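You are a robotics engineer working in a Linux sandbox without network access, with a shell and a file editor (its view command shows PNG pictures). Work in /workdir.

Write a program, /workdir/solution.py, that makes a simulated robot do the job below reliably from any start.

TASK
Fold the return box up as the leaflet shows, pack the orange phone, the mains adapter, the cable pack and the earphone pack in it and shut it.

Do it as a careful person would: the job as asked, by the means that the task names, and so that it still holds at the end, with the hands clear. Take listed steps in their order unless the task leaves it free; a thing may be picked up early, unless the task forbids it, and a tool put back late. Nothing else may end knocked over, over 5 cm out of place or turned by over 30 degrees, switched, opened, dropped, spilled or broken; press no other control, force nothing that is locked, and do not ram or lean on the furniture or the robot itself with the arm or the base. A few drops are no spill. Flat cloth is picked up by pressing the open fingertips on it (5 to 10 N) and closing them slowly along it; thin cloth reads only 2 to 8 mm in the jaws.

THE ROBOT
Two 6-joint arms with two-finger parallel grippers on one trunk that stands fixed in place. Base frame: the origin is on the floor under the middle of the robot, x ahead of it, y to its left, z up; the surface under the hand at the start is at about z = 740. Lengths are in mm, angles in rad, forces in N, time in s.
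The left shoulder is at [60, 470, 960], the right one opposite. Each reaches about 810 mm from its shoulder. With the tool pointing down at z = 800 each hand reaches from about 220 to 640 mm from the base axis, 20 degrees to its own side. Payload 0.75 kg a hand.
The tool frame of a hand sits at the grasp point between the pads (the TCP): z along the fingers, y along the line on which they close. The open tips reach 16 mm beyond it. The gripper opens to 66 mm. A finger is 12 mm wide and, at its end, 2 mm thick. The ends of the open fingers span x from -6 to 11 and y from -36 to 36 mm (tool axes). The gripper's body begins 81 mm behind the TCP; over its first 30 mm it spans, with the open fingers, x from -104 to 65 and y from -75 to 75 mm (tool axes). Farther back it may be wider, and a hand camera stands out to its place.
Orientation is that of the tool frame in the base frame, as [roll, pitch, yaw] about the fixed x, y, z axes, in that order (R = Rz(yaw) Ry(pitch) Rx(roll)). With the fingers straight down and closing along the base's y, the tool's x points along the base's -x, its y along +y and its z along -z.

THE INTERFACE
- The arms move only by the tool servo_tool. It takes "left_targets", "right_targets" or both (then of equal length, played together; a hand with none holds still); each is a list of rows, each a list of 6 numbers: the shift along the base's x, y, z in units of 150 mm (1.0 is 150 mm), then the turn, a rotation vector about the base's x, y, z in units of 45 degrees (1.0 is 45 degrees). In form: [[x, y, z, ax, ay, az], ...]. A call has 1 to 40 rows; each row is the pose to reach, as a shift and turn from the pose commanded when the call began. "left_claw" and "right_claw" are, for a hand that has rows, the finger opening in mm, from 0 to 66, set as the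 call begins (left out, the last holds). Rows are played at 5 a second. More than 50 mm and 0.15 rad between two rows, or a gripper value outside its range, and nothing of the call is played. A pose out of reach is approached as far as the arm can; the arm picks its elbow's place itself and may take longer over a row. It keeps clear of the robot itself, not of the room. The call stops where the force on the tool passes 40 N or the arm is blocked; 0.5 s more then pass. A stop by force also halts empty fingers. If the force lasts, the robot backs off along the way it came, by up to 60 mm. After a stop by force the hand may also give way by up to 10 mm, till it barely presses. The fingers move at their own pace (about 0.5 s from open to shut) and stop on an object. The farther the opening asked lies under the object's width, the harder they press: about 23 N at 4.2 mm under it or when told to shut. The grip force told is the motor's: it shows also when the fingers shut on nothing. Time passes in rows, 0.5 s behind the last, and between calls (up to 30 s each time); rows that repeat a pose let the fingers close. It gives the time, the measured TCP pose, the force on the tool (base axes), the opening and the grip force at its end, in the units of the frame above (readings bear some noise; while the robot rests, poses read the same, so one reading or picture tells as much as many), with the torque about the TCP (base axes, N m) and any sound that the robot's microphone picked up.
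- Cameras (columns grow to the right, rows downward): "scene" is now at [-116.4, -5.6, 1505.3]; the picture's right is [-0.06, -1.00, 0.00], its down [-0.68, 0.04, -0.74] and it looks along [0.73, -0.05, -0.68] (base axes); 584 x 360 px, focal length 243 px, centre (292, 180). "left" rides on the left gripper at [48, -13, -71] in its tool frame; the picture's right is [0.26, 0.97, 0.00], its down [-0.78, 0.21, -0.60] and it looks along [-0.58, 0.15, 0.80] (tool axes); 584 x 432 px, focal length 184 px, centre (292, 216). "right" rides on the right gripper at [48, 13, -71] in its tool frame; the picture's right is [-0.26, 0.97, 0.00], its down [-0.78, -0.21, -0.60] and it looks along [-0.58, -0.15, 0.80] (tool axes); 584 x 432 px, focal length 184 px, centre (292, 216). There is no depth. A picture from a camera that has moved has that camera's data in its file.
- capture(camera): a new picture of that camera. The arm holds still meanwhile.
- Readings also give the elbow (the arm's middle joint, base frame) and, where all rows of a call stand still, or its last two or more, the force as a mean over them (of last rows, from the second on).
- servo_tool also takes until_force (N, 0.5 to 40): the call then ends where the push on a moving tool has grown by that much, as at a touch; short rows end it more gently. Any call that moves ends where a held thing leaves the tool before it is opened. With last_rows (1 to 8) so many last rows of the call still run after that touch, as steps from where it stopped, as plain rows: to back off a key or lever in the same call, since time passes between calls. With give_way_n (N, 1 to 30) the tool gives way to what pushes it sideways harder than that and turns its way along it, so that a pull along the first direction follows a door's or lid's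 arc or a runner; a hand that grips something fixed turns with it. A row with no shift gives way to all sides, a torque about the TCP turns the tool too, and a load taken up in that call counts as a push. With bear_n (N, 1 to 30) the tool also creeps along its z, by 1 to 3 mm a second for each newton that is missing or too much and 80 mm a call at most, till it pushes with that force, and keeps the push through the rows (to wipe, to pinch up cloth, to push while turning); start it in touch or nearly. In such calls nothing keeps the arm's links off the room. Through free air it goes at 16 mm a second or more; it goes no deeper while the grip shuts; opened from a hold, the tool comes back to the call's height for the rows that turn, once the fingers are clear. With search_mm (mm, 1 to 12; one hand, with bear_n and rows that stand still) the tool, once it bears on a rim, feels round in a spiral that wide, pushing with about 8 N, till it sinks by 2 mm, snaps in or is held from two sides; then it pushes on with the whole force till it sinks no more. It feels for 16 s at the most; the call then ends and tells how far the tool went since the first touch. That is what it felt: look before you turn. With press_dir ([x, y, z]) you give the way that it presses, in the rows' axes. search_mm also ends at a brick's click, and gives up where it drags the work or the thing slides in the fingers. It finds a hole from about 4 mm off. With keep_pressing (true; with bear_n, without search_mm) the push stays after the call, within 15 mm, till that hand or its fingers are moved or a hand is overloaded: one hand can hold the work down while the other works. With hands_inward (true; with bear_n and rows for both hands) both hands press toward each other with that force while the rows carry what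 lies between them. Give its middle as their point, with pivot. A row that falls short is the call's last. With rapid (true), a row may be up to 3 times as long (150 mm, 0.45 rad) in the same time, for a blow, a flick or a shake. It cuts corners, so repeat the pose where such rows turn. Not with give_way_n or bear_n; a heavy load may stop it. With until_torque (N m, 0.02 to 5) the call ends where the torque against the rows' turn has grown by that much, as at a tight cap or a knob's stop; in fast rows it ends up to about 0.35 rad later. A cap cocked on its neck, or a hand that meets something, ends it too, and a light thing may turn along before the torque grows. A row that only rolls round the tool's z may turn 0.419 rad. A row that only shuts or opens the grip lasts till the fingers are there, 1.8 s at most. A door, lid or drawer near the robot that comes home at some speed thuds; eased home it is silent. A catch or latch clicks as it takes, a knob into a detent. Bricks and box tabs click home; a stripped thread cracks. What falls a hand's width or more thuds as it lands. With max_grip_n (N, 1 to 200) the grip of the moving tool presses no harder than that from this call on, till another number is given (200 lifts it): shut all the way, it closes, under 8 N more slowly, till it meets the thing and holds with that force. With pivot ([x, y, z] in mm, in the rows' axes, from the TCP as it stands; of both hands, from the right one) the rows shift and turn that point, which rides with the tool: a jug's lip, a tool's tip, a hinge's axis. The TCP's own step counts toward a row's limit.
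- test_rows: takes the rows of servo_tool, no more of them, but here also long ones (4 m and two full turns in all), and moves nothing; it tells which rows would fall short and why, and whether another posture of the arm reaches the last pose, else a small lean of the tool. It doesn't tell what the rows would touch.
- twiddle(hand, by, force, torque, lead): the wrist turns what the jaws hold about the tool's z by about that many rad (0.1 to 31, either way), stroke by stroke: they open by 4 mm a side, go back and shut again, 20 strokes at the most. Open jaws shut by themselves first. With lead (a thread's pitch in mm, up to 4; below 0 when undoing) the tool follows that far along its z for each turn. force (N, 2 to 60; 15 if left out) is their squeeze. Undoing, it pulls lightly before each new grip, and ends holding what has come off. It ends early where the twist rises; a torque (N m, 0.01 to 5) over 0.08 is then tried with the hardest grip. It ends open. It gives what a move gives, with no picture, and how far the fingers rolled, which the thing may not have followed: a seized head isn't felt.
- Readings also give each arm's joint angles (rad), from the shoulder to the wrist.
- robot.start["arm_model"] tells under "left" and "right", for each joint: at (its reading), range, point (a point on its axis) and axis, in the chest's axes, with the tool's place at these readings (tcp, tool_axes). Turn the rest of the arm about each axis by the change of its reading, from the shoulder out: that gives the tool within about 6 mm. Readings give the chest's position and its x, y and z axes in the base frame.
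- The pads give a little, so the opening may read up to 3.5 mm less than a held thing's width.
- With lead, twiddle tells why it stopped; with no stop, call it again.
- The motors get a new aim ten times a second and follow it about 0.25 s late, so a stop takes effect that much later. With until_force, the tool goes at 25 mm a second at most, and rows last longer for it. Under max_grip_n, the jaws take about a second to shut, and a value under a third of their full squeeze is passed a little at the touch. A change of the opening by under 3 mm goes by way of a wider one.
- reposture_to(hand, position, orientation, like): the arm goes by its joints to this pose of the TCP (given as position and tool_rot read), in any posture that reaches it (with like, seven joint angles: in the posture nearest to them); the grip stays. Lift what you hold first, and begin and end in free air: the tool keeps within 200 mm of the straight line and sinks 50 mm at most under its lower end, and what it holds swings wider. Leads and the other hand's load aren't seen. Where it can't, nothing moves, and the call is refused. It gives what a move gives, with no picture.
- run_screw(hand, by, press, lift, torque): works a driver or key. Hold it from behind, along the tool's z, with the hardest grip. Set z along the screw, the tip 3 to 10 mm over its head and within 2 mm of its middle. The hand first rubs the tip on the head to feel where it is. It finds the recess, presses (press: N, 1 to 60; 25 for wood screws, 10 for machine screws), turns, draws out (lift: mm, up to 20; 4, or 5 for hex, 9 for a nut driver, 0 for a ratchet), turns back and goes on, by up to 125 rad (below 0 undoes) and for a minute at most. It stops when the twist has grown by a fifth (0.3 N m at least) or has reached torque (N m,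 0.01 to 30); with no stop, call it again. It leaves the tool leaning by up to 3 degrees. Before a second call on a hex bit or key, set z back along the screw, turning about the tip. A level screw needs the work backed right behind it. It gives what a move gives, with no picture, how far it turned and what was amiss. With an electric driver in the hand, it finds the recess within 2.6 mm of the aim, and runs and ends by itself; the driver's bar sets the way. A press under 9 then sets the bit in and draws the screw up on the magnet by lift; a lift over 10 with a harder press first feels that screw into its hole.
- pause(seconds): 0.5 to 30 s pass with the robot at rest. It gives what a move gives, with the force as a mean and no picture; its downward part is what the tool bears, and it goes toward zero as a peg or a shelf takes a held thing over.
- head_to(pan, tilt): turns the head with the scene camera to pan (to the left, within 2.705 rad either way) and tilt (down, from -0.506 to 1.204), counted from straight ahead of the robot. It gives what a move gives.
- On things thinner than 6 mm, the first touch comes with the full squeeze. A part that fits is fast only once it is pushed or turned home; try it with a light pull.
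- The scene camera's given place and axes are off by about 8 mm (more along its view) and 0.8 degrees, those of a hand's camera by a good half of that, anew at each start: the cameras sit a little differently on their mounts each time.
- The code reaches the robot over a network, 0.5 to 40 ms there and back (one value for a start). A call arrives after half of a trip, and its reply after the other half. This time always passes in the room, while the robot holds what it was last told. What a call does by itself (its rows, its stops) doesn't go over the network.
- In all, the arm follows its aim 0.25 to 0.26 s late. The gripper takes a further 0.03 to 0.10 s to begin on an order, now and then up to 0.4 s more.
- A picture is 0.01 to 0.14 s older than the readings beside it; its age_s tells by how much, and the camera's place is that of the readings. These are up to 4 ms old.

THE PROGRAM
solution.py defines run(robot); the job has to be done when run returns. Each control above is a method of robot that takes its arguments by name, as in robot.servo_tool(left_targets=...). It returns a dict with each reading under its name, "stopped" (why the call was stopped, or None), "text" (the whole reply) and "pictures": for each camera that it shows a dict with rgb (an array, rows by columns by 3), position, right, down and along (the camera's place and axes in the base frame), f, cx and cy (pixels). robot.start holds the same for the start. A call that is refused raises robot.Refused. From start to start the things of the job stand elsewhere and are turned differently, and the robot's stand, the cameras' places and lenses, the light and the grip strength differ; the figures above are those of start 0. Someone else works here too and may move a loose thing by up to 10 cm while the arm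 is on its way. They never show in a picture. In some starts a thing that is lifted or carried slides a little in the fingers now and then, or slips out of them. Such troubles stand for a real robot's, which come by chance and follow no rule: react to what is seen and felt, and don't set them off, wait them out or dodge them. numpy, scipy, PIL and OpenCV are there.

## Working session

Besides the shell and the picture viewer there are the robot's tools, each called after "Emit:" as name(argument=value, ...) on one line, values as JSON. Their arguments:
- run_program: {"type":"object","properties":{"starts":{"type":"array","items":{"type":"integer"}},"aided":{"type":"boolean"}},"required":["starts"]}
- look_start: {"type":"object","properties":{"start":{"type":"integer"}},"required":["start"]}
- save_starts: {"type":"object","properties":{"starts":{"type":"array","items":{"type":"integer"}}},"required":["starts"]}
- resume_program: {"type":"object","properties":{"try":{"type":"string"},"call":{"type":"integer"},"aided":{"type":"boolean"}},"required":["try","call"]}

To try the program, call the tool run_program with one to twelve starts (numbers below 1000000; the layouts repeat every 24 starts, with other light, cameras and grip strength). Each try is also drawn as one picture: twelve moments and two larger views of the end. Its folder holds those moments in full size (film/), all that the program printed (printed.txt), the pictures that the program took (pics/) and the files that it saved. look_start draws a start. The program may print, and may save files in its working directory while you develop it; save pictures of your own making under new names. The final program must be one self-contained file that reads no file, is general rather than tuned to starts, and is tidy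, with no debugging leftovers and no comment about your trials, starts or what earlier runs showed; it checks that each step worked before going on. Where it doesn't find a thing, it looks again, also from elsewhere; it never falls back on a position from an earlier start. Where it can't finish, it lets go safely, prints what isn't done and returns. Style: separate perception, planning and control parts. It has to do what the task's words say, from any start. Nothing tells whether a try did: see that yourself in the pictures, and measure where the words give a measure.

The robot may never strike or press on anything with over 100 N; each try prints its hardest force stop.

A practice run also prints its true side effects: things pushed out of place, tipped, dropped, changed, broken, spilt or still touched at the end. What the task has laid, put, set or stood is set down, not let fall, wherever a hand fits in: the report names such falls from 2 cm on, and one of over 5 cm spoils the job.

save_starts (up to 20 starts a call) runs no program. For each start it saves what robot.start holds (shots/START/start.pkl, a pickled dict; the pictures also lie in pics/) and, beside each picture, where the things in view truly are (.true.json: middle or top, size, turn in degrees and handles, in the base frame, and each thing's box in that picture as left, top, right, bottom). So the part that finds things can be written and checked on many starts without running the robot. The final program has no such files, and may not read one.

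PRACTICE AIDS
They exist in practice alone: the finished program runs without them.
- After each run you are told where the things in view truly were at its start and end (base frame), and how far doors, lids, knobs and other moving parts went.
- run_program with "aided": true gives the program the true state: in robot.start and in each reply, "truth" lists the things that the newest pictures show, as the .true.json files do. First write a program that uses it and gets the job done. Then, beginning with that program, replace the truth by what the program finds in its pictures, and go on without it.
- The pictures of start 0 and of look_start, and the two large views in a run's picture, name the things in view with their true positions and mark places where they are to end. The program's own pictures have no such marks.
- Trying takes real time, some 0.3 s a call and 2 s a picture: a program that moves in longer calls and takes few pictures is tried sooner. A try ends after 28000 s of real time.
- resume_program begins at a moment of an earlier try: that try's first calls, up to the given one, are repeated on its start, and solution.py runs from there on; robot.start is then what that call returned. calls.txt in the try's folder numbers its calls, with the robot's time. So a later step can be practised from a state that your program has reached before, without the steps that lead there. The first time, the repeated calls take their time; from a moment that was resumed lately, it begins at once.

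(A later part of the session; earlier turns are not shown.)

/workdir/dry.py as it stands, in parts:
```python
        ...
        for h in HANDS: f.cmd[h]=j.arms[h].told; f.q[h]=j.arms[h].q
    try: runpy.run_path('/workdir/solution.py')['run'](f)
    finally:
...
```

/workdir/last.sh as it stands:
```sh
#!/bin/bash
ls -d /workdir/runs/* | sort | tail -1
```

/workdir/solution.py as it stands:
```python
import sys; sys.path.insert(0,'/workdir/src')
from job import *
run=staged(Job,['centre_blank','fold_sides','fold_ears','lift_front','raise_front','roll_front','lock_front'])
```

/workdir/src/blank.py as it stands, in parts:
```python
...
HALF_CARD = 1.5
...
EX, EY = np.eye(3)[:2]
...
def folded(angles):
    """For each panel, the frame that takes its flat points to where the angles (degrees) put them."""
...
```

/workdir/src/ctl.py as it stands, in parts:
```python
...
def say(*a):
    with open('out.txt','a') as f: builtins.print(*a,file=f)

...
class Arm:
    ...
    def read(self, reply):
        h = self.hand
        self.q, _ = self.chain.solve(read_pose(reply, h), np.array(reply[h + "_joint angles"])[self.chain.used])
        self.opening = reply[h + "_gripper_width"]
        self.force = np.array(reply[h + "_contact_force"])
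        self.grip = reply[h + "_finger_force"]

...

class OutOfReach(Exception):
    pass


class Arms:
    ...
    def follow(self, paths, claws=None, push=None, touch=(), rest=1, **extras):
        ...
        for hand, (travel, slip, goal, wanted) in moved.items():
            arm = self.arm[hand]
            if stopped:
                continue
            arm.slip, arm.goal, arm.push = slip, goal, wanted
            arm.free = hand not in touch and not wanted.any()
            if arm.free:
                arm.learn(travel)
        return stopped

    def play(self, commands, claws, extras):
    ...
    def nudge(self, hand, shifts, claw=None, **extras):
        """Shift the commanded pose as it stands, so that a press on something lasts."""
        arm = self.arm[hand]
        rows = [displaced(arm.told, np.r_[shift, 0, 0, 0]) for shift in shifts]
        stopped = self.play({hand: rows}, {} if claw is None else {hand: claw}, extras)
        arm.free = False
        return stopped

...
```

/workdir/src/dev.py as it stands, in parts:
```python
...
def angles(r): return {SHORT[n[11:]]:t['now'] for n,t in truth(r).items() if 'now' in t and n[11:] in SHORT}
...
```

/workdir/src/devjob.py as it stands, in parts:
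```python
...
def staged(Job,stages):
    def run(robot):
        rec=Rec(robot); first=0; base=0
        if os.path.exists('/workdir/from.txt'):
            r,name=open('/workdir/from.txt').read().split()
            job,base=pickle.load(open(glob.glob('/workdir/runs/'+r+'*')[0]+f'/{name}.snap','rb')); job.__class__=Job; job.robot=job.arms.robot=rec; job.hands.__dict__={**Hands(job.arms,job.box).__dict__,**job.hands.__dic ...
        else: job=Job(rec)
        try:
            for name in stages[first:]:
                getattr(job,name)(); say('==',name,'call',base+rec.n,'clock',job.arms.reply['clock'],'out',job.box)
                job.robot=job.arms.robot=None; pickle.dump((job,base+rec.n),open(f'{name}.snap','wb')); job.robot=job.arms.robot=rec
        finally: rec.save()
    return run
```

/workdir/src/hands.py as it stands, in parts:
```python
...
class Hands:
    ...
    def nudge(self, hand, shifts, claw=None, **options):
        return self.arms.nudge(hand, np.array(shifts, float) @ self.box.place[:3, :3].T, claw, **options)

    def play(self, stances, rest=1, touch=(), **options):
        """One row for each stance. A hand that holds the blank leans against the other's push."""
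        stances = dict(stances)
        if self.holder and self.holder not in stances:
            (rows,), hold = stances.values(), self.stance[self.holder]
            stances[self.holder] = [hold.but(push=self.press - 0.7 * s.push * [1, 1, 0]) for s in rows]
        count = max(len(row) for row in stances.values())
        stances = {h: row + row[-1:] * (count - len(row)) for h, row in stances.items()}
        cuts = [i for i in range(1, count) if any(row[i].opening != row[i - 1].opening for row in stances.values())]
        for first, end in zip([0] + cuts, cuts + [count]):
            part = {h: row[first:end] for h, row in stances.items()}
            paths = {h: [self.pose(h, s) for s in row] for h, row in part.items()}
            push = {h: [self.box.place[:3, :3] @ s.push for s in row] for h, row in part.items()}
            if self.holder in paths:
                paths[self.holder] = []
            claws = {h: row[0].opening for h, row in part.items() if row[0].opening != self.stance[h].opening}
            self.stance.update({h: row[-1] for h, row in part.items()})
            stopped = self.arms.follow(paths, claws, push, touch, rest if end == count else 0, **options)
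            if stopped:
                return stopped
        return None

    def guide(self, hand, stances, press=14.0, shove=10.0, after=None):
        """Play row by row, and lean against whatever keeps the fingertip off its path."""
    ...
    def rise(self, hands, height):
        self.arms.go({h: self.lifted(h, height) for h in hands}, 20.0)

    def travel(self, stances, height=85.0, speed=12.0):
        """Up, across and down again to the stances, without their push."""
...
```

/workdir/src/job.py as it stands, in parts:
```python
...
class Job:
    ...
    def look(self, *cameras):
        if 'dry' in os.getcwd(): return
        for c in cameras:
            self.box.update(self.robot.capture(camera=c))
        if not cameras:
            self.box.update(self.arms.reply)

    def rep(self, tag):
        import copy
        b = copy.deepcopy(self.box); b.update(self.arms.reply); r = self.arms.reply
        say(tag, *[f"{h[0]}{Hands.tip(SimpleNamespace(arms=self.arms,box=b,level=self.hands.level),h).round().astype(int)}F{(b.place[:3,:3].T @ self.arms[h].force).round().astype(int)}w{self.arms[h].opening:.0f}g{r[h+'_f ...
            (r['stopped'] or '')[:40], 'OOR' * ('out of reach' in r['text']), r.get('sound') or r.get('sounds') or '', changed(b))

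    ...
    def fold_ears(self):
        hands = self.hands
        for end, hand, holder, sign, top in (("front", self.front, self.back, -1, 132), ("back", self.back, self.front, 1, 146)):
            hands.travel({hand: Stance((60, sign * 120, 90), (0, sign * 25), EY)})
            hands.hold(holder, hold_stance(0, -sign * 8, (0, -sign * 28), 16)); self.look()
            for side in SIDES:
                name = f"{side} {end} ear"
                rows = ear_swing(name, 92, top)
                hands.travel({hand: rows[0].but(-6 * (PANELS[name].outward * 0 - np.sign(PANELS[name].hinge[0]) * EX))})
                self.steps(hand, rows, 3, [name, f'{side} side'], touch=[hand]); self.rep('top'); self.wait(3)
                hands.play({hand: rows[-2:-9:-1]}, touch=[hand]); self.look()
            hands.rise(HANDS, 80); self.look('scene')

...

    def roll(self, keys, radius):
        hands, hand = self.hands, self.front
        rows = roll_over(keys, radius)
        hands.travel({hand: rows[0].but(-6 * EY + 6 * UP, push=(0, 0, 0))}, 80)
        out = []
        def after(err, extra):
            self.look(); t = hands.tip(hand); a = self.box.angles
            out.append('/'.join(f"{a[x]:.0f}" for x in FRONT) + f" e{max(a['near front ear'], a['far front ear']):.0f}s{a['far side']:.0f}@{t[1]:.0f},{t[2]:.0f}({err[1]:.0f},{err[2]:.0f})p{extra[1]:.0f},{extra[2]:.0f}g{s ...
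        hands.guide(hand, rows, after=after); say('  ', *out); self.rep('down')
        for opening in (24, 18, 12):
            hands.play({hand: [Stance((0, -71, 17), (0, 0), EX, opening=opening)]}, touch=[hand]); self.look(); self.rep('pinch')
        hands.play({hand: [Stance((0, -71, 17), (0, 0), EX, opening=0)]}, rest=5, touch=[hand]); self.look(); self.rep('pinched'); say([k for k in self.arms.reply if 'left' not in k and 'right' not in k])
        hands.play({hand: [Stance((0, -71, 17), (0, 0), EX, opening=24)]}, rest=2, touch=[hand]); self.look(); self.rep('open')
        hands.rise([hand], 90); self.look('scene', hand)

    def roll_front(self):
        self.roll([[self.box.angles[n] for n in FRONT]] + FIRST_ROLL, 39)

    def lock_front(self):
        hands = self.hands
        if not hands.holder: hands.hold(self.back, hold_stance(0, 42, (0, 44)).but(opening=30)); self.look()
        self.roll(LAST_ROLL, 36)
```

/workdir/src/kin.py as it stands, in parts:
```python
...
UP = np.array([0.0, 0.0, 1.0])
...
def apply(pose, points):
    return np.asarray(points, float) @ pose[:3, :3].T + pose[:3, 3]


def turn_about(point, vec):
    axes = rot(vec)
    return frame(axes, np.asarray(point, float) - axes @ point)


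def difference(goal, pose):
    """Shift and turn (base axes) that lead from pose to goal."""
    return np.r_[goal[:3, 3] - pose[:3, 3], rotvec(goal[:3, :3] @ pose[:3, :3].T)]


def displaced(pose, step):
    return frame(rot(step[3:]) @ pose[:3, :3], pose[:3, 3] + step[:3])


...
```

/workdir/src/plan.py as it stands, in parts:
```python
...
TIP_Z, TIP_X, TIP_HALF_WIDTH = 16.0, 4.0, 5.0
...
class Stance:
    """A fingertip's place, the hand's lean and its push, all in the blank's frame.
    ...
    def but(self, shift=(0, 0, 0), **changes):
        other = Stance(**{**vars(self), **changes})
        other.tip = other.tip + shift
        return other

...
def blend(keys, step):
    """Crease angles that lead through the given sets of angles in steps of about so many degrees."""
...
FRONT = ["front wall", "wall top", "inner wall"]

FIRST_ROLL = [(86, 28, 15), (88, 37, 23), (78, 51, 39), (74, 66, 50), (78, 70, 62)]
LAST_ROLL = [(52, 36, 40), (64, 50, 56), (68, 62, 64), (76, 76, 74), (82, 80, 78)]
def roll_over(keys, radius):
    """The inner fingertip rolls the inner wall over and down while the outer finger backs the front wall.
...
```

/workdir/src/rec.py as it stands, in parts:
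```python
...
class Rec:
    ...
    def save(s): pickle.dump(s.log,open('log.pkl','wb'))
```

```bash
cd /workdir && cat $(./last.sh)/out.txt
```

```text
   5/82@112,-119,22w0g16 20/95@90,-117,20w0g16 21/111@79,-115,19w0g16 22/112@88,-99,15w0g16 21/111@95,-84,15w0g16 10/98@112,-83,6w0g16
top l[112 -83 6]F[-10 5 -4]w0g16 r[ 18 -10 5]F[3 5 2]w66g0 stopped in row 2 (left hand): the force    [433 -62 157] NS98 NFE10 FS79
```

```bash
cd /workdir && python3 - <<'E'
s=open('src/job.py').read()
s=s.replace("""92, top)""","""self.box.angles[f"{side} side"] + 4, top)""")
s=s.replace("""hands.travel({hand: rows[0].but(-6 * (PANELS[name].outward * 0 - np.sign(PANELS[name].hinge[0]) * EX))})""","hands.travel({hand: rows[0]})")
open('src/job.py','w').write(s)
s=open('src/ctl.py').read()
s=s.replace("""                return stopped
            if "out of""","""                say('STOP', stopped)
                raise Stopped(stopped)
            if "out of""")
s=s.replace("class OutOfReach(Exception):","class Stopped(Exception):\n    pass\n\n\nclass OutOfReach(Exception):")
open('src/ctl.py','w').write(s)
s=open('src/devjob.py').read()
s=s.replace("        finally: rec.save()","        except Exception:\n            import traceback; say(traceback.format_exc(-4)); job.rep('failed')\n        finally: rec.save()")
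open('src/devjob.py','w').write(s)
s=open('solution.py').read().replace(",'lock_front']","]")
open('solution.py','w').write(s)
E
echo "043 raise_front" > from.txt; python3 dry.py 0 | tail -4
```

```text
resume at call 242
left min [ 0.6  0.3  1.2 -0.   0.5 -0.1] max [0.9 0.8 2.  0.9 1.2 0.9] last [ 0.9  0.6  1.2 -0.   1.2  0.9] minabs q4 0.51
right min [ 0.7  0.8  1.8  1.4  0.5 -2. ] max [ 0.7  0.8  1.8  1.4  0.5 -2. ] last [ 0.7  0.8  1.8  1.4  0.5 -2. ] minabs q4 0.48
31 calls
```

Emit:
resume_program(try="043_start0", call=242, aided=true)

```text
start 0: the program ran to its end; ended at 381 s after 34 calls; force stops 0; side effects: rb box is still touched; picture: runs/050_start0/film.png
truly, at the start (base frame, mm): return box middle [408.0, 26.0, 741.0], turned 165.0 degrees; orange phone middle [404.0, 377.0, 748.0], turned 114.0 degrees; return box inside top [408.0, 24.0, 743.0], turned 165.0 degrees; mains adapter middle [635.0, 276.0, 751.0], turned 11.0 degrees; cable pack middle [383.0, -351.0, 750.0], turned -24.0 degrees; earphone pack middle [629.0, -350.0, 749.0], turned 174.0 degrees; return box right front ear middle [314.0, 154.0, 741.0], turned to -0.0 degrees (shut 90.0, open 0.0); return box right side middle [288.0, 57.0, 741.0], turned to 0.0 degrees (shut 90.0, open 0.0); return box front wall middle [433.0, 122.0, 741.0], turned to -0.0 degrees (shut 90.0, open 0.0); return box wall top middle [440.0, 149.0, 741.0], turned to -0.0 degrees (shut 90.0, open 0.0); return box inner wall middle [447.0, 175.0, 741.0], turned to -0.0 degrees (shut 90.0, open 0.0); return box lid middle [359.0, -160.0, 741.0], turned to -0.0 degrees (shut 90.0, open 0.0); return box right lid wing middle [249.0, -134.0, 741.0], turned to 0.0 degrees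 (shut 90.0, open 0.0); return box lid flap middle [337.0, -246.0, 741.0], turned to 0.0 degrees (shut 90.0, open 0.0); return box right back ear middle [264.0, -38.0, 741.0], turned to 0.0 degrees (shut 90.0, open 0.0); return box back wall middle [383.0, -70.0, 741.0], turned to -0.0 degrees (shut 90.0, open 0.0)
truly, at the end (base frame, mm): return box middle [385.0, 0.0, 741.0], turned 178.0 degrees; orange phone middle [404.0, 377.0, 748.0], turned 114.0 degrees; return box inside top [385.0, -2.0, 743.0], turned 178.0 degrees; mains adapter middle [635.0, 276.0, 751.0], turned 11.0 degrees; cable pack middle [383.0, -351.0, 750.0], turned -24.0 degrees; earphone pack middle [629.0, -350.0, 749.0], turned 174.0 degrees; return box inner wall middle [388.0, 85.0, 799.0], turned to 68.7 degrees (shut 90.0, open 0.0); return box back wall middle [382.0, -99.0, 741.0], turned to 0.2 degrees (shut 90.0, open 0.0); return box wall top middle [388.0, 105.0, 783.0], turned to 29.7 degrees (shut 90.0, open 0.0); return box left back ear middle [461.0, -77.0, 771.0], turned to 81.4 degrees (shut 90.0, open 0.0); return box front wall middle [388.0, 90.0, 761.0], turned to 50.8 degrees (shut 90.0, open 0.0); return box right back ear middle [305.0, -74.0, 771.0], turned to 78.8 degrees (shut 90.0, open 0.0); return box left front ear middle [464.0, 75.0, 772.0], turned to 77.4 degrees (shut 90.0, open 0.0); return box left side middle [490.0, -3.0, 766.0], turned to 77.5 degrees (shut 90.0, open 0.0); return box right side middle [281.0, 3.0, 766.0], turned to 77.6 degrees (shut 90.0, open 0.0); return box lid middle [380.0, -192.0, 742.0], turned to -0.2 degrees (shut 90.0, open 0.0)
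truly, parts that move: return box right front ear turns from 90 (shut) to 0 (open) degrees: -0 at the start, -0 to 101.4 on the way, 77.5 at the end; return box right side turns from 90 (shut) to 0 (open) degrees: 0 at the start, 0 to 89 on the way, 77.6 at the end; return box front wall turns from 90 (shut) to 0 (open) degrees: -0 at the start, -0 to 90.6 on the way, 50.8 at the end; return box wall top turns from 90 (shut) to 0 (open) degrees: -0 at the start, -0 to 58 on the way, 29.7 at the end; return box inner wall turns from 90 (shut) to 0 (open) degrees: -0 at the start, -0 to 121.9 on the way, 68.7 at the end; return box lid turns from 90 (shut) to 0 (open) degrees: -0 at the start, -0.2 to -0 on the way, -0.2 at the end; return box right lid wing turns from 90 (shut) to 0 (open) degrees: 0 at the start, 0 to 0 on the way, 0 at the end; return box lid flap turns from 90 (shut) to 0 (open) degrees: 0 at the start, 0 to 0 on the way, 0 at the end
```

```bash
cd /workdir && cat $(./last.sh)/out.txt
```

```text
   50/21/11 e75s72@-117,83(0,-1)p1,-1g0; 56/22/11 e76s71@-108,86(1,1)p1,-1g0; 62/22/11 e78s71@-97,88(1,1)p2,-1g0; 69/23/11 e81s71@-85,90(-1,0)p1,-1g0; 74/24/12 e84s71@-75,90(1,0)p1,-1g0; 80/25/12 e86s71@-64,89(1,-0)p2,-1g0; 85/28/14 e90s71@-54,86(0,0)p2,-1g0; 88/29/15 e95s71@-48,84(-1,-1)p2,-1g0; 89/31/16 e98s72@-43,81(-2,-1)p1,-1g0; 90/34/18 e101s72@-40,78(-2,-1)p0,-1g0; 90/34/18 e101s72@-39,77(-2,-3)p-0,-2g1; 90/37/20 e101s73@-41,74(-1,-2)p-0,-3g0; 90/39/21 e101s74@-41,71(-1,-1)p0,-5g1; 87/44/25 e99s76@-41,68(-0,0)p0,-5g2; 86/45/25 e99s76@-41,67(-1,-1)p0,-5g2; 85/48/26 e98s77@-42,65(-1,-2)p1,-7g2; 85/51/31 e100s79@-40,60(-2,-1)p0,-7g2; 86/51/32 e101s79@-40,59(-3,-4)p1,-10g3; 86/47/44 e101s80@-39,55(-3,-4)p1,-13g4; 80/56/62 e89s87@-45,42(1,5)p-0,-9g4; 81/52/71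 e89s87@-46,39(3,3)p1,-8g3; 82/52/78 e89s88@-47,35(4,3)p2,-7g2; 84/52/84 e89s89@-47,31(4,3)p3,-6g2;
down l[ -1 -47 31]F[10 -7 6]w37g2 r[-1 41 2]F[-7 -4 20]w29g0    [385 -1 178] FW84 WT52 IW84 NS89 NFE89 NBE79 FS89 FFE89 FBE81
pinch l[ 1 -70 19]F[ 8 -7 2]w25g2 r[-1 41 1]F[ 8 6 28]w30g0    [385 -1 178] FW89 WT50 IW113
pinch l[ 1 -70 18]F[ 4 -2 1]w19g2 r[-2 41 1]F[ 7 8 28]w30g0    [385 -1 178] IW118
pinch l[ 1 -69 18]F[ 4 -2 2]w13g2 r[-2 40 1]F[ 7 7 28]w30g0    [385 -1 178] IW122
pinched l[ 1 -70 18]F[ 3 -3 0]w8g23 r[-2 41 1]F[ 7 7 29]w30g2    [385 -0 178] WT58
['stopped', 'text', 'clock', 'chest position', 'chest axes', 'head pan, tilt', 'truth', 'pictures']
open l[ 2 -70 16]F[-8 12 0]w25g1 r[-2 41 1]F[ 4 5 30]w30g1    [385 -0 178] WT50 IW116
== roll_front call 276 clock 380.5 out [385 -0 178.4] FW51 WT30 IW69 NS78 NFE78? NBE79 FS78 FFE77 FBE81
```

```bash
cd /workdir && python3 - <<'E'
s=open('src/job.py').read()
a=s.index("        hands.play({hand: [Stance((0, -71, 17), (0, 0), EX, opening=24)]}, rest=2")
s=s[:a]+"""        for push in (5, 10, 15, 20, 25):
            hands.play({hand: [Stance((0, -71, 17), (0, 0), EX, opening=0, push=(0, 0, -push))]}, rest=2); self.look(); self.rep(f'push {push}')
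            say([x for x in self.arms.reply['text'].split('\\n') if not re.match(r'(clock|left|right|chest|head|truth)', x)])
"""+s[a:]
s=s.replace("; say([k for k in self.arms.reply if 'left' not in k and 'right' not in k])","")
open('src/job.py','w').write(s)
E
python3 dry.py 0 | tail -4
```

```text
resume at call 242
left min [ 0.6  0.3  1.2 -0.   0.5 -0.1] max [0.9 0.8 2.  0.9 1.2 0.9] last [ 0.9  0.6  1.2 -0.   1.2  0.9] minabs q4 0.51
right min [ 0.7  0.8  1.8  1.4  0.5 -2. ] max [ 0.7  0.8  1.8  1.4  0.5 -2. ] last [ 0.7  0.8  1.8  1.4  0.5 -2. ] minabs q4 0.48
36 calls
```

Emit:
resume_program(try="043_start0", call=242, aided=true)

```text
start 0: the program ran to its end; ended at 388 s after 39 calls; force stops 0; side effects: rb box is still touched; picture: runs/051_start0/film.png
truly, at the start (base frame, mm): return box middle [408.0, 26.0, 741.0], turned 165.0 degrees; orange phone middle [404.0, 377.0, 748.0], turned 114.0 degrees; return box inside top [408.0, 24.0, 743.0], turned 165.0 degrees; mains adapter middle [635.0, 276.0, 751.0], turned 11.0 degrees; cable pack middle [383.0, -351.0, 750.0], turned -24.0 degrees; earphone pack middle [629.0, -350.0, 749.0], turned 174.0 degrees; return box right front ear middle [314.0, 154.0, 741.0], turned to -0.0 degrees (shut 90.0, open 0.0); return box right side middle [288.0, 57.0, 741.0], turned to 0.0 degrees (shut 90.0, open 0.0); return box front wall middle [433.0, 122.0, 741.0], turned to -0.0 degrees (shut 90.0, open 0.0); return box wall top middle [440.0, 149.0, 741.0], turned to -0.0 degrees (shut 90.0, open 0.0); return box inner wall middle [447.0, 175.0, 741.0], turned to -0.0 degrees (shut 90.0, open 0.0); return box lid middle [359.0, -160.0, 741.0], turned to -0.0 degrees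 (shut 90.0, open 0.0); return box right lid wing middle [249.0, -134.0, 741.0], turned to 0.0 degrees (shut 90.0, open 0.0); return box lid flap middle [337.0, -246.0, 741.0], turned to 0.0 degrees (shut 90.0, open 0.0); return box right back ear middle [264.0, -38.0, 741.0], turned to 0.0 degrees (shut 90.0, open 0.0); return box back wall middle [383.0, -70.0, 741.0], turned to -0.0 degrees (shut 90.0, open 0.0)
truly, at the end (base frame, mm): return box middle [386.0, -2.0, 741.0], turned 178.0 degrees; orange phone middle [404.0, 377.0, 748.0], turned 114.0 degrees; return box inside top [386.0, -3.0, 743.0], turned 178.0 degrees; mains adapter middle [635.0, 276.0, 751.0], turned 11.0 degrees; cable pack middle [383.0, -351.0, 750.0], turned -24.0 degrees; earphone pack middle [629.0, -350.0, 749.0], turned 174.0 degrees; return box inner wall middle [389.0, 81.0, 796.0], turned to 65.5 degrees (shut 90.0, open 0.0); return box back wall middle [382.0, -100.0, 741.0], turned to 0.2 degrees (shut 90.0, open 0.0); return box wall top middle [390.0, 103.0, 783.0], turned to 38.8 degrees (shut 90.0, open 0.0); return box left back ear middle [461.0, -79.0, 771.0], turned to 81.4 degrees (shut 90.0, open 0.0); return box front wall middle [389.0, 88.0, 761.0], turned to 50.8 degrees (shut 90.0, open 0.0); return box right back ear middle [305.0, -75.0, 771.0], turned to 78.8 degrees (shut 90.0, open 0.0); return box left front ear middle [465.0, 72.0, 772.0], turned to 77.4 degrees (shut 90.0, open 0.0); return box left side middle [490.0, -6.0, 766.0], turned to 77.5 degrees (shut 90.0, open 0.0); return box right side middle [282.0, 2.0, 766.0], turned to 77.6 degrees (shut 90.0, open 0.0); return box lid middle [379.0, -194.0, 742.0], turned to -0.2 degrees (shut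 90.0, open 0.0)
truly, parts that move: return box right front ear turns from 90 (shut) to 0 (open) degrees: -0 at the start, -0 to 106.3 on the way, 77.5 at the end; return box right side turns from 90 (shut) to 0 (open) degrees: 0 at the start, 0 to 88.7 on the way, 77.6 at the end; return box front wall turns from 90 (shut) to 0 (open) degrees: -0 at the start, -0 to 91.1 on the way, 50.8 at the end; return box wall top turns from 90 (shut) to 0 (open) degrees: -0 at the start, -0 to 70.1 on the way, 38.8 at the end; return box inner wall turns from 90 (shut) to 0 (open) degrees: -0 at the start, -0 to 111.4 on the way, 65.5 at the end; return box lid turns from 90 (shut) to 0 (open) degrees: -0 at the start, -0.2 to -0 on the way, -0.2 at the end; return box right lid wing turns from 90 (shut) to 0 (open) degrees: 0 at the start, 0 to 0 on the way, 0 at the end; return box lid flap turns from 90 (shut) to 0 (open) degrees: 0 at the start, 0 to 0 on the way, 0 at the end
```

```bash
cd /workdir && cat $(./last.sh)/out.txt
```

```text
   50/21/11 e75s72@-117,83(0,-1)p1,-1g0; 56/22/11 e76s71@-107,85(0,1)p1,-0g0; 62/22/11 e78s71@-97,89(1,0)p1,-1g0; 69/23/11 e81s71@-85,90(-0,0)p1,-1g0; 74/24/12 e84s71@-75,90(0,0)p1,-0g0; 80/25/12 e86s71@-64,90(0,-0)p1,-1g0; 84/28/14 e89s71@-54,86(1,0)p1,-1g0; 87/29/15 e94s71@-49,84(-1,-1)p1,-1g0; 89/31/16 e98s72@-44,81(-1,-1)p1,-1g0; 90/34/18 e100s72@-41,78(-1,-1)p1,-2g0; 91/34/18 e102s72@-39,77(-3,-2)p-0,-2g0; 90/36/20 e102s73@-39,74(-2,-2)p-1,-3g1; 90/39/21 e101s75@-43,69(0,1)p0,-3g1; 90/41/23 e102s76@-42,67(-0,1)p0,-3g1; 89/43/24 e102s76@-42,66(-1,-1)p1,-4g2; 89/44/25 e102s76@-41,65(-2,-2)p2,-6g2; 89/49/28 e104s78@-40,60(-3,-1)p1,-7g3; 90/50/29 e105s79@-39,59(-3,-4)p1,-9g3; 90/50/34 e106s81@-39,55(-4,-4)p1,-11g4; 82/68/47 e89s87@-45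,42(1,4)p-0,-8g3; 83/65/55 e89s87@-46,40(3,3)p0,-7g4; 84/65/62 e89s88@-47,36(4,2)p2,-7g3; 85/68/66 e89s88@-47,32(4,2)p2,-6g1;
down l[ -2 -47 32]F[10 -7 6]w36g1 r[-1 41 1]F[-7 -6 19]w29g0    [385 -1 178] FW85 WT68 IW66 NS88 NFE89 NBE79 FS88 FFE89 FBE81
pinch l[ -1 -67 21]F[ 7 -8 3]w25g2 r[-1 41 1]F[ 1 -4 19]w29g0    [385 -1 178] FW88 WT70 IW87
pinch l[ 1 -66 21]F[ 4 -3 4]w19g2 r[-1 41 1]F[ 2 -3 20]w29g0    [385 -1 178] IW94
pinch l[ 2 -69 17]F[ 9 -8 4]w12g1 r[-2 41 2]F[-1 -5 23]w30g0    [386 -1 178] FW90 WT68 IW108
pinched l[ 2 -70 16]F[ 8 -8 5]w8g22 r[-2 41 1]F[-1 -3 23]w30g0    [386 -2 178] IW111
push 5 l[ 2 -70 16]F[ 10 -12 11]w8g23 r[-1 41 1]F[-1 -3 24]w30g0    [386 -2 178]
[]
push 10 l[ 2 -70 16]F[-1 1 14]w8g24 r[-1 41 1]F[-1 -3 23]w30g0    [386 -2 178]
[]
push 15 l[ 1 -70 16]F[-3 4 17]w8g23 r[-1 41 1]F[ 0 -4 24]w30g0    [386 -2 178]
[]
push 20 l[ 1 -70 16]F[-3 6 22]w8g23 r[-2 41 1]F[ 0 -2 24]w29g0    [386 -2 178]
[]
push 25 l[ 1 -70 16]F[ 1 -1 23]w8g23 r[-2 41 1]F[-1 -4 24]w30g0    [386 -2 178]
[]
open l[ 5 -72 4]F[ 8 -8 -1]w25g1 r[-2 41 1]F[ 1 -1 25]w30g0    [386 -2 178] WT62 IW109
== roll_front call 281 clock 387.7 out [386 -2 177.8] FW51 WT39 IW66 NS78 NFE78? NBE79 FS78 FFE77 FBE81
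```

```bash
cd /workdir && python3 - <<'E'
s=open('src/plan.py').read()
a=s.index("FIRST_ROLL =")
s=s[:a]+'''def roll_over(rest):
    """The inner fingertip rolls the inner wall over, then presses it down close to its crease.

    Pressed there, the narrow wall top folds first. The outer finger backs the front wall short of upright:
    further in, the wall would lever the ears under the inner wall.
    """
    spot, stances = np.array([0.0, -169.0, -HALF_CARD]), []
    for angles in blend([rest, (86, 28, 15), (88, 37, 23)], 8.0):
        tip = apply(folded(dict(zip(FRONT, angles)))["inner wall"], spot) - 2 * EY
        stances.append(Stance(tip, (0, -22), EX, EY, 52.0))
    way = [(-42, 71, 25, 52), (-44, 67, 29, 48), (-48, 64, 33, 40), (-54, 62, 36, 32), (-60, 60, 38, 26),
           (-61, 56, 38, 26), (-61, 52, 36, 22), (-61, 48, 32, 22), (-61, 44, 27, 22), (-61, 40, 21, 18),
           (-61, 35, 15, 18), (-61, 29, 9, 18), (-61, 23, 4, 18), (-61, 17, 0, 18)]
    return stances + [Stance((0, y, z), (0, -lean), EX, EY, opening, -3 * UP) for y, z, lean, opening in way]
'''
open('src/plan.py','w').write(s)
s=open('src/job.py').read()
a=s.index("    def roll(self")
s=s[:a]+'''    def roll_front(self):
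        hands, hand = self.hands, self.front
        rows = roll_over([self.box.angles[n] for n in FRONT])
        hands.travel({hand: rows[0].but(-6 * EY + 6 * UP, push=(0, 0, 0))}, 80)
        out = []
        def after(err, extra):
            self.look(); t = hands.tip(hand); a = self.box.angles
            if t[2] < 78 and t[1] > -70: out.append('/'.join(f"{a[x]:.0f}" for x in FRONT) + f" e{max(a['near front ear'], a['far front ear']):.0f}s{a['far side']:.0f}@{t[1]:.0f},{t[2]:.0f}p{extra[1]:.0f},{extra[2]:.0f}g{self.arms[hand].grip:.0f};")
        hands.guide(hand, rows, after=after); say('  ', *out); self.rep('down')
        for opening in (12, 0):
            hands.play({hand: [Stance((0, -70.5, 15), (0, 0), EX, opening=opening)]}, rest=4, touch=[hand]); self.look(); self.rep('pinch')
            say([x for x in self.arms.reply['text'].split('\\n') if not re.match(r'(clock|left|right|chest|head|truth)', x)])
        hands.play({hand: [Stance((0, -70.5, 17), (0, 0), EX, opening=24)]}, rest=2, touch=[hand]); self.look(); self.rep('open')
        hands.rise([hand], 90); self.look('scene', hand)
'''
open('src/job.py','w').write(s)
E
python3 dry.py 0 | tail -4
```

```text
resume at call 242
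left min [ 0.6  0.3  1.2 -0.   0.5 -0.2] max [0.9 0.8 2.  1.  1.2 0.9] last [ 0.9  0.6  1.2 -0.   1.2  0.9] minabs q4 0.51
right min [ 0.7  0.8  1.8  1.4  0.5 -2. ] max [ 0.7  0.8  1.8  1.4  0.5 -2. ] last [ 0.7  0.8  1.8  1.4  0.5 -2. ] minabs q4 0.48
30 calls
```

Emit:
resume_program(try="043_start0", call=242, aided=true)

```text
start 0: the program ran to its end; ended at 379 s after 32 calls; force stops 0; side effects: rb box is still touched; picture: runs/052_start0/film.png
truly, at the start (base frame, mm): return box middle [408.0, 26.0, 741.0], turned 165.0 degrees; orange phone middle [404.0, 377.0, 748.0], turned 114.0 degrees; return box inside top [408.0, 24.0, 743.0], turned 165.0 degrees; mains adapter middle [635.0, 276.0, 751.0], turned 11.0 degrees; cable pack middle [383.0, -351.0, 750.0], turned -24.0 degrees; earphone pack middle [629.0, -350.0, 749.0], turned 174.0 degrees; return box right front ear middle [314.0, 154.0, 741.0], turned to -0.0 degrees (shut 90.0, open 0.0); return box right side middle [288.0, 57.0, 741.0], turned to 0.0 degrees (shut 90.0, open 0.0); return box front wall middle [433.0, 122.0, 741.0], turned to -0.0 degrees (shut 90.0, open 0.0); return box wall top middle [440.0, 149.0, 741.0], turned to -0.0 degrees (shut 90.0, open 0.0); return box inner wall middle [447.0, 175.0, 741.0], turned to -0.0 degrees (shut 90.0, open 0.0); return box lid middle [359.0, -160.0, 741.0], turned to -0.0 degrees (shut 90.0, open 0.0); return box right lid wing middle [249.0, -134.0, 741.0], turned to 0.0 degrees (shut 90.0, open 0.0); return box lid flap middle [337.0, -246.0, 741.0], turned to 0.0 degrees (shut 90.0, open 0.0); return box right back ear middle [264.0, -38.0, 741.0], turned to 0.0 degrees (shut 90.0, open 0.0);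 return box back wall middle [383.0, -70.0, 741.0], turned to -0.0 degrees (shut 90.0, open 0.0)
truly, at the end (base frame, mm): return box middle [386.0, -2.0, 741.0], turned 178.0 degrees; orange phone middle [404.0, 377.0, 748.0], turned 114.0 degrees; return box inside top [386.0, -3.0, 743.0], turned 178.0 degrees; mains adapter middle [635.0, 276.0, 751.0], turned 11.0 degrees; cable pack middle [383.0, -351.0, 750.0], turned -24.0 degrees; earphone pack middle [629.0, -350.0, 749.0], turned 174.0 degrees; return box inner wall middle [389.0, 85.0, 802.0], turned to 33.1 degrees (shut 90.0, open 0.0); return box back wall middle [383.0, -100.0, 742.0], turned to 0.3 degrees (shut 90.0, open 0.0); return box wall top middle [390.0, 103.0, 783.0], turned to 53.4 degrees (shut 90.0, open 0.0); return box left back ear middle [461.0, -79.0, 771.0], turned to 81.4 degrees (shut 90.0, open 0.0); return box right back ear middle [306.0, -75.0, 771.0], turned to 78.8 degrees (shut 90.0, open 0.0); return box front wall middle [389.0, 88.0, 760.0], turned to 50.0 degrees (shut 90.0, open 0.0); return box left front ear middle [465.0, 73.0, 772.0], turned to 77.1 degrees (shut 90.0, open 0.0); return box right front ear middle [313.0, 78.0, 772.0], turned to 77.2 degrees (shut 90.0, open 0.0); return box left side middle [490.0, -5.0, 766.0], turned to 77.5 degrees (shut 90.0, open 0.0); return box right side middle [282.0, 2.0, 766.0], turned to 77.6 degrees (shut 90.0, open 0.0)
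truly, parts that move: return box right front ear turns from 90 (shut) to 0 (open) degrees: -0 at the start, -0 to 99.6 on the way, 77.2 at the end; return box right side turns from 90 (shut) to 0 (open) degrees: 0 at the start, 0 to 90 on the way, 77.6 at the end; return box front wall turns from 90 (shut) to 0 (open) degrees: -0 at the start, -0 to 89.6 on the way, 50 at the end; return box wall top turns from 90 (shut) to 0 (open) degrees: -0 at the start, -0 to 96.3 on the way, 53.4 at the end; return box inner wall turns from 90 (shut) to 0 (open) degrees: -0 at the start, -0 to 63 on the way, 33.1 at the end; return box lid turns from 90 (shut) to 0 (open) degrees: -0 at the start, -0 to -0 on the way, -0 at the end; return box right lid wing turns from 90 (shut) to 0 (open) degrees: 0 at the start, 0 to 0 on the way, 0 at the end; return box lid flap turns from 90 (shut) to 0 (open) degrees: 0 at the start, 0 to 0 on the way, 0 at the end
```

```bash
cd /workdir && cat $(./last.sh)/out.txt
```

```text
   88/39/22 e99s74@-41,72p1,-3g2; 86/44/25 e98s75@-42,69p1,-4g2; 82/48/27 e95s76@-46,65p1,-4g2; 85/47/25 e98s77@-52,62p-1,-3g3; 84/46/21 e93s77@-60,61p-0,-4g2; 84/46/21 e92s77@-60,61p2,-8g3; 86/52/24 e98s79@-58,57p3,-11g6; 86/55/24 e99s80@-57,56p-0,-8g6; 84/59/24 e98s81@-58,55p-3,-6g4; 84/61/25 e98s82@-58,54p-3,-6g10; 85/66/25 e100s84@-57,52p-5,-4g9; 81/87/26 e90s90@-60,45p-5,-4g7; 82/83/35 e89s90@-60,44p-5,-4g6; 88/91/57 e90s89@-58,34p-6,-4g5;
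down l[ 1 -58 34]F[ 3 1 11]w20g5 r[-2 41 1]F[ 5 -8 21]w30g1    [385 -1 178] FW88 WT91 IW57 NS89 NFE90 NBE79 FS89 FFE90 FBE81
pinch l[ 5 -67 25]F[ 4 -2 17]w17g23 r[-2 41 1]F[ 1 -1 23]w30g0    [386 -2 178] WT96 IW63
[]
pinch l[ 5 -67 25]F[ 17 -17 14]w17g23 r[-2 41 1]F[ 1 1 24]w30g0    [386 -2 178]
[]
open l[ 4 -65 22]F[ 7 -3 0]w25g2 r[-2 41 1]F[ 0 0 24]w30g0    [386 -2 178] WT94 IW58
== roll_front call 274 clock 378.5 out [386 -2 177.9] FW50 WT53 IW33 NS78 NFE77 NBE79 FS78 FFE77 FBE81
```

```bash
cd /workdir && python3 - <<'E'
s=open('src/plan.py').read()
s=s.replace("""(-61, 44, 27, 22), (-61, 40, 21, 18),
           (-61, 35, 15, 18), (-61, 29, 9, 18), (-61, 23, 4, 18), (-61, 17, 0, 18)]""","""(-61, 44, 27, 22), (-61, 40, 21, 22),
           (-60, 37, 15, 22)]""")
s+='''

def pinch_wall():
    """The fingers slip down the two walls and bring them together without bearing down on the tabs."""
    way = [(-68, 34, 8, 28), (-67, 27, 3, 28), (-67, 19, 0, 28), (-67, 17, 0, 28), (-68, 17, 0, 22), (-69, 18, 0, 16), (-70.5, 19, 0, 11)]
    return [Stance((0, y, z), (0, -lean), EX, opening=opening) for y, z, lean, opening in way]
'''
open('src/plan.py','w').write(s)
s=open('src/job.py').read()
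a=s.index("        for opening in (12, 0):")
s=s[:a]+'''
    def lock_front(self):
        hands, hand = self.hands, self.front
        def tell(tag):
            self.look(); self.rep(tag); x = [x for x in self.arms.reply['text'].split('\\n') if not re.match(r'(clock|left|right|chest|head|truth)', x)]
            if x: say(x)
        for s in pinch_wall():
            hands.play({hand: [s]}, touch=[hand]); tell('in')
        hands.nudge(hand, [np.zeros(3)] * 5, 0, max_grip_n=9); tell('shut')
        for k in range(4):
            hands.nudge(hand, [-4 * UP]); tell('drag')
        hands.play({hand: [Stance((0, -70.5, 17), (0, 0), EX, opening=24)]}, rest=2, touch=[hand], max_grip_n=200); tell('open')
        hands.rise([hand], 90); self.look('scene', hand)
'''
open('src/job.py','w').write(s)
s=open('solution.py').read().replace("'roll_front']","'roll_front','lock_front']")
open('solution.py','w').write(s)
E
python3 dry.py 0 | tail -4
```

```text
resume at call 242
left min [ 0.6  0.3  1.2 -0.   0.5 -0.2] max [0.9 0.8 2.  1.  1.2 0.9] last [ 0.9  0.6  1.2 -0.   1.2  0.9] minabs q4 0.51
right min [ 0.7  0.8  1.8  1.4  0.5 -2. ] max [ 0.7  0.8  1.8  1.4  0.5 -2. ] last [ 0.7  0.8  1.8  1.4  0.5 -2. ] minabs q4 0.48
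37 calls
```

Emit:
resume_program(try="043_start0", call=242, aided=true)

```text
start 0: the program ran to its end; ended at 386 s after 40 calls; force stops 0; side effects: rb box is still touched; picture: runs/053_start0/film.png
truly, at the start (base frame, mm): return box middle [408.0, 26.0, 741.0], turned 165.0 degrees; orange phone middle [404.0, 377.0, 748.0], turned 114.0 degrees; return box inside top [408.0, 24.0, 743.0], turned 165.0 degrees; mains adapter middle [635.0, 276.0, 751.0], turned 11.0 degrees; cable pack middle [383.0, -351.0, 750.0], turned -24.0 degrees; earphone pack middle [629.0, -350.0, 749.0], turned 174.0 degrees; return box right front ear middle [314.0, 154.0, 741.0], turned to -0.0 degrees (shut 90.0, open 0.0); return box right side middle [288.0, 57.0, 741.0], turned to 0.0 degrees (shut 90.0, open 0.0); return box front wall middle [433.0, 122.0, 741.0], turned to -0.0 degrees (shut 90.0, open 0.0); return box wall top middle [440.0, 149.0, 741.0], turned to -0.0 degrees (shut 90.0, open 0.0); return box inner wall middle [447.0, 175.0, 741.0], turned to -0.0 degrees (shut 90.0, open 0.0); return box lid middle [359.0, -160.0, 741.0], turned to -0.0 degrees (shut 90.0, open 0.0); return box right lid wing middle [249.0, -134.0, 741.0], turned to 0.0 degrees (shut 90.0, open 0.0); return box lid flap middle [337.0, -246.0, 741.0], turned to 0.0 degrees (shut 90.0, open 0.0); return box right back ear middle [264.0, -38.0, 741.0], turned to 0.0 degrees (shut 90.0, open 0.0); return box back wall middle [383.0, -70.0, 741.0], turned to -0.0 degrees (shut 90.0, open 0.0)
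truly, at the end (base frame, mm): return box middle [386.0, -1.0, 741.0], turned 178.0 degrees; orange phone middle [404.0, 377.0, 748.0], turned 114.0 degrees; return box inside top [386.0, -2.0, 743.0], turned 178.0 degrees; mains adapter middle [635.0, 276.0, 751.0], turned 11.0 degrees; cable pack middle [383.0, -351.0, 750.0], turned -24.0 degrees; earphone pack middle [629.0, -350.0, 749.0], turned 174.0 degrees; return box inner wall middle [389.0, 83.0, 801.0], turned to 35.2 degrees (shut 90.0, open 0.0); return box back wall middle [383.0, -99.0, 741.0], turned to 0.2 degrees (shut 90.0, open 0.0); return box wall top middle [389.0, 103.0, 783.0], turned to 56.6 degrees (shut 90.0, open 0.0); return box left back ear middle [461.0, -78.0, 771.0], turned to 81.4 degrees (shut 90.0, open 0.0); return box front wall middle [389.0, 89.0, 761.0], turned to 50.8 degrees (shut 90.0, open 0.0); return box right back ear middle [306.0, -74.0, 771.0], turned to 78.8 degrees (shut 90.0, open 0.0); return box left front ear middle [465.0, 74.0, 772.0], turned to 77.4 degrees (shut 90.0, open 0.0); return box left side middle [490.0, -4.0, 766.0], turned to 77.5 degrees (shut 90.0, open 0.0); return box right side middle [282.0, 3.0, 766.0], turned to 77.6 degrees (shut 90.0, open 0.0); return box lid middle [380.0, -193.0, 742.0], turned to -0.2 degrees (shut 90.0, open 0.0)
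truly, parts that move: return box right front ear turns from 90 (shut) to 0 (open) degrees: -0 at the start, -0 to 100.1 on the way, 77.5 at the end; return box right side turns from 90 (shut) to 0 (open) degrees: 0 at the start, 0 to 90.4 on the way, 77.6 at the end; return box front wall turns from 90 (shut) to 0 (open) degrees: -0 at the start, -0 to 90.6 on the way, 50.8 at the end; return box wall top turns from 90 (shut) to 0 (open) degrees: -0 at the start, -0 to 98.6 on the way, 56.6 at the end; return box inner wall turns from 90 (shut) to 0 (open) degrees: -0 at the start, -0 to 64.7 on the way, 35.2 at the end; return box lid turns from 90 (shut) to 0 (open) degrees: -0 at the start, -0.2 to -0 on the way, -0.2 at the end; return box right lid wing turns from 90 (shut) to 0 (open) degrees: 0 at the start, 0 to 0 on the way, 0 at the end; return box lid flap turns from 90 (shut) to 0 (open) degrees: 0 at the start, 0 to 0 on the way, 0 at the end
```

```bash
cd /workdir && cat $(./last.sh)/out.txt
```

```text
   88/40/22 e99s74@-41,72p2,-3g2; 85/45/26 e97s75@-41,68p1,-3g2; 82/49/27 e95s76@-47,65p1,-4g3; 84/49/25 e97s77@-52,62p-1,-2g3; 83/47/22 e92s77@-60,62p0,-4g2; 82/48/23 e92s77@-60,61p3,-8g3; 87/52/24 e99s79@-57,57p3,-11g6; 87/55/24 e100s80@-57,56p-0,-8g6; 85/60/24 e99s81@-57,55p-3,-6g5; 83/67/24 e98s83@-59,53p-4,-5g4; 78/86/24 e89s90@-62,46p-3,-6g2;
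down l[ -1 -62 46]F[ 7 -7 18]w22g2 r[-2 41 1]F[ 4 -7 19]w30g0    [385 -1 178] FW78 WT86 IW24 NS90 NFE89 NBE79 FS90 FFE89 FBE81
== roll_front call 265 clock 369.4 out [385 -1 178.1] FW78 WT86 IW24 NS90 NFE89 NBE79 FS90 FFE89 FBE81
in l[ 0 -67 40]F[ 4 -5 8]w28g0 r[-2 41 1]F[ 3 -1 21]w30g0    [385 -1 178] FW89 WT92 IW22 NFE91 FFE92
in l[ -1 -64 36]F[ 9 -10 8]w29g0 r[-2 41 1]F[ 1 -1 21]w30g0    [385 -1 178] FW91 WT98 IW23
in l[ -1 -61 30]F[ 8 -8 9]w29g1 r[-2 41 1]F[ 2 0 21]w30g0    [385 -1 178] IW33
in l[ -1 -61 27]F[1 0 9]w29g2 r[-2 41 1]F[ 2 -1 22]w30g0    [385 -1 178] IW37
in l[ -1 -65 25]F[0 1 5]w22g1 r[-2 41 1]F[-2 -4 22]w30g0    [386 -1 178] IW53 NFE90 FFE90
in l[ -1 -66 25]F[-2 4 0]w18g9 r[-2 41 1]F[-1 -3 25]w30g0    [386 -1 178] IW60
in l[ -1 -66 25]F[-3 7 0]w17g23 r[-2 41 1]F[-1 -3 24]w30g0    [386 -1 178]
shut l[ -1 -67 25]F[-5 8 0]w17g10 r[-2 41 1]F[-1 -4 24]w30g0    [386 -1 178] FW89
drag l[ -1 -67 25]F[-6 9 5]w17g10 r[-2 41 1]F[ 0 -3 23]w30g0    [386 -1 178]
drag l[ -1 -67 25]F[-4 8 9]w17g10 r[-2 41 1]F[-2 -3 23]w29g0    [386 -1 178]
drag l[ -2 -67 25]F[-2 5 11]w17g9 r[-2 41 1]F[-1 -4 23]w29g0    [386 -1 178]
drag l[ -2 -67 24]F[ 1 0 15]w18g10 r[-2 41 1]F[-2 -2 22]w29g0    [386 -1 178]
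open l[ 0 -68 18]F[ 7 -6 5]w25g2 r[-2 41 1]F[ 0 -2 23]w30g0    [386 -1 178] WT95 IW65
== lock_front call 282 clock 385.6 out [386 -1 178.3] FW51 WT57 IW35 NS78 NFE78? NBE79 FS78 FFE77 FBE81
```

```bash
cd /workdir && python3 - <<'E'
s=open('src/ctl.py').read()
s=s.replace("rows = [displaced(arm.told, np.r_[shift, 0, 0, 0]) for shift in shifts]","rows = [displaced(arm.told, np.r_[shift, 0, 0, 0][:6]) for shift in shifts]")
open('src/ctl.py','w').write(s)
s=open('src/hands.py').read()
s=s.replace('''    def play(self, stances''','''    def rock(self, hand, way, angles, claw=None, **options):
        """Lean the hand further toward way (degrees, row by row) about its fingertips, keeping any press."""
        arm = self.arms[hand]
        pose, axis = arm.pose(), np.cross(UP, self.box.place[:3, :3] @ way)
        tips = apply(pose, [TIP_X, 0, TIP_Z])
        steps = [difference(turn_about(tips, axis * np.radians(a)) @ pose, pose) for a in angles]
        return self.arms.nudge(hand, steps, claw, **options)

    def play(self, stances''')
open('src/hands.py','w').write(s)
s=open('src/plan.py').read()
s=s.replace("[(-68, 34, 8, 28), (-67, 27, 3, 28), (-67, 19, 0, 28), (-67, 17, 0, 28), (-68, 17, 0, 22), (-69, 18, 0, 16), (-70.5, 19, 0, 11)]",
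"[(-68, 34, 8, 28), (-67, 27, 2, 28), (-66, 19, -3, 28), (-65, 14, -6, 28), (-66, 13, -6, 24)]")
open('src/plan.py','w').write(s)
s=open('src/job.py').read()
a=s.index("        hands.nudge(hand, [np.zeros(3)] * 5, 0, max_grip_n=9); tell('shut')"); b=s.index("        hands.play({hand: [Stance((0, -70.5, 17), (0, 0), EX, opening=24)]}")
s=s[:a]+'''        hands.nudge(hand, [(0, -1, 2), (0, -2, 4), (0, -3, 6), (0, -3, 6)], 0, max_grip_n=14); tell('shut')
        for k in range(3):
            hands.rock(hand, -EY, [2.5, 5]); tell('out')
        for k in range(5):
            hands.rock(hand, EY, [2.5, 5]); tell('in')
'''+s[b:]
open('src/job.py','w').write(s)
E
echo "053 roll_front" > from.txt; python3 dry.py 0 | tail -9
```

```text
call 6 gap 21 ['lock_front']
call 7 gap 29 ['lock_front']
call 12 gap 24 ['lock_front']
call 13 gap 13 ['lock_front']
call 14 gap 8 ['lock_front']
call 15 gap 15 ['lock_front']
left min [ 0.8  0.6  0.9 -0.2  0.8  0.7] max [1.  1.  1.4 0.1 1.4 1. ] last [ 0.9  0.6  1.2 -0.   1.2  0.9] minabs q4 0.84
right min [ 0.7  0.8  1.8  1.4  0.5 -2. ] max [ 0.7  0.8  1.8  1.4  0.5 -2. ] last [ 0.7  0.8  1.8  1.4  0.5 -2. ] minabs q4 0.49
16 calls
```

Emit:
resume_program(try="053_start0", call=265, aided=true)

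```text
start 0: the program ran to its end; ended at 391 s after 17 calls; force stops 1, the hardest at 40 N; side effects: rb box is still touched; rb box front is still touched; rb box inner is still touched; picture: runs/054_start0/film.png
truly, at the start (base frame, mm): return box middle [408.0, 26.0, 741.0], turned 165.0 degrees; orange phone middle [404.0, 377.0, 748.0], turned 114.0 degrees; return box inside top [408.0, 24.0, 743.0], turned 165.0 degrees; mains adapter middle [635.0, 276.0, 751.0], turned 11.0 degrees; cable pack middle [383.0, -351.0, 750.0], turned -24.0 degrees; earphone pack middle [629.0, -350.0, 749.0], turned 174.0 degrees; return box right front ear middle [314.0, 154.0, 741.0], turned to -0.0 degrees (shut 90.0, open 0.0); return box right side middle [288.0, 57.0, 741.0], turned to 0.0 degrees (shut 90.0, open 0.0); return box front wall middle [433.0, 122.0, 741.0], turned to -0.0 degrees (shut 90.0, open 0.0); return box wall top middle [440.0, 149.0, 741.0], turned to -0.0 degrees (shut 90.0, open 0.0); return box inner wall middle [447.0, 175.0, 741.0], turned to -0.0 degrees (shut 90.0, open 0.0); return box lid middle [359.0, -160.0, 741.0], turned to -0.0 degrees (shut 90.0, open 0.0); return box right lid wing middle [249.0, -134.0, 741.0], turned to 0.0 degrees (shut 90.0, open 0.0); return box lid flap middle [337.0, -246.0, 741.0], turned to 0.0 degrees (shut 90.0, open 0.0); return box right back ear middle [264.0, -38.0, 741.0], turned to 0.0 degrees (shut 90.0, open 0.0); return box back wall middle [383.0, -70.0, 741.0], turned to -0.0 degrees (shut 90.0, open 0.0)
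truly, at the end (base frame, mm): return box middle [379.0, 7.0, 753.0], turned -177.0 degrees; orange phone middle [404.0, 377.0, 748.0], turned 114.0 degrees; return box inside top [379.0, 5.0, 755.0], turned -177.0 degrees; mains adapter middle [635.0, 276.0, 751.0], turned 11.0 degrees; cable pack middle [383.0, -351.0, 750.0], turned -24.0 degrees; earphone pack middle [629.0, -350.0, 749.0], turned 174.0 degrees; return box wall top middle [375.0, 69.0, 814.0], turned to 70.8 degrees (shut 90.0, open 0.0); return box inner wall middle [376.0, 67.0, 791.0], turned to 103.3 degrees (shut 90.0, open 0.0); return box front wall middle [375.0, 76.0, 790.0], turned to 89.4 degrees (shut 90.0, open 0.0); return box back wall middle [383.0, -91.0, 741.0], turned to 9.2 degrees (shut 90.0, open 0.0); return box left front ear middle [446.0, 76.0, 790.0], turned to 89.6 degrees (shut 90.0, open 0.0); return box left back ear middle [455.0, -67.0, 766.0], turned to 81.4 degrees (shut 90.0, open 0.0); return box right front ear middle [305.0, 69.0, 790.0], turned to 89.6 degrees (shut 90.0, open 0.0); return box right back ear middle [310.0, -76.0, 766.0], turned to 78.8 degrees (shut 90.0, open 0.0); return box left side middle [478.0, 8.0, 778.0], turned to 88.3 degrees (shut 90.0, open 0.0); return box right side middle [279.0, -2.0, 778.0], turned to 88.3 degrees (shut 90.0, open 0.0)
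truly, parts that move: return box right front ear turns from 90 (shut) to 0 (open) degrees: -0 at the start, -0 to 100.1 on the way, 89.6 at the end; return box right side turns from 90 (shut) to 0 (open) degrees: 0 at the start, 0 to 90.4 on the way, 88.3 at the end; return box front wall turns from 90 (shut) to 0 (open) degrees: -0 at the start, -0 to 90.6 on the way, 89.4 at the end; return box wall top turns from 90 (shut) to 0 (open) degrees: -0 at the start, -0 to 98.5 on the way, 70.8 at the end; return box inner wall turns from 90 (shut) to 0 (open) degrees: -0 at the start, -0 to 103.3 on the way, 103.3 at the end; return box lid turns from 90 (shut) to 0 (open) degrees: -0 at the start, -0 to -0 on the way, -0 at the end; return box right lid wing turns from 90 (shut) to 0 (open) degrees: 0 at the start, 0 to 0 on the way, 0 at the end; return box lid flap turns from 90 (shut) to 0 (open) degrees: 0 at the start, 0 to 0 on the way, 0 at the end
```

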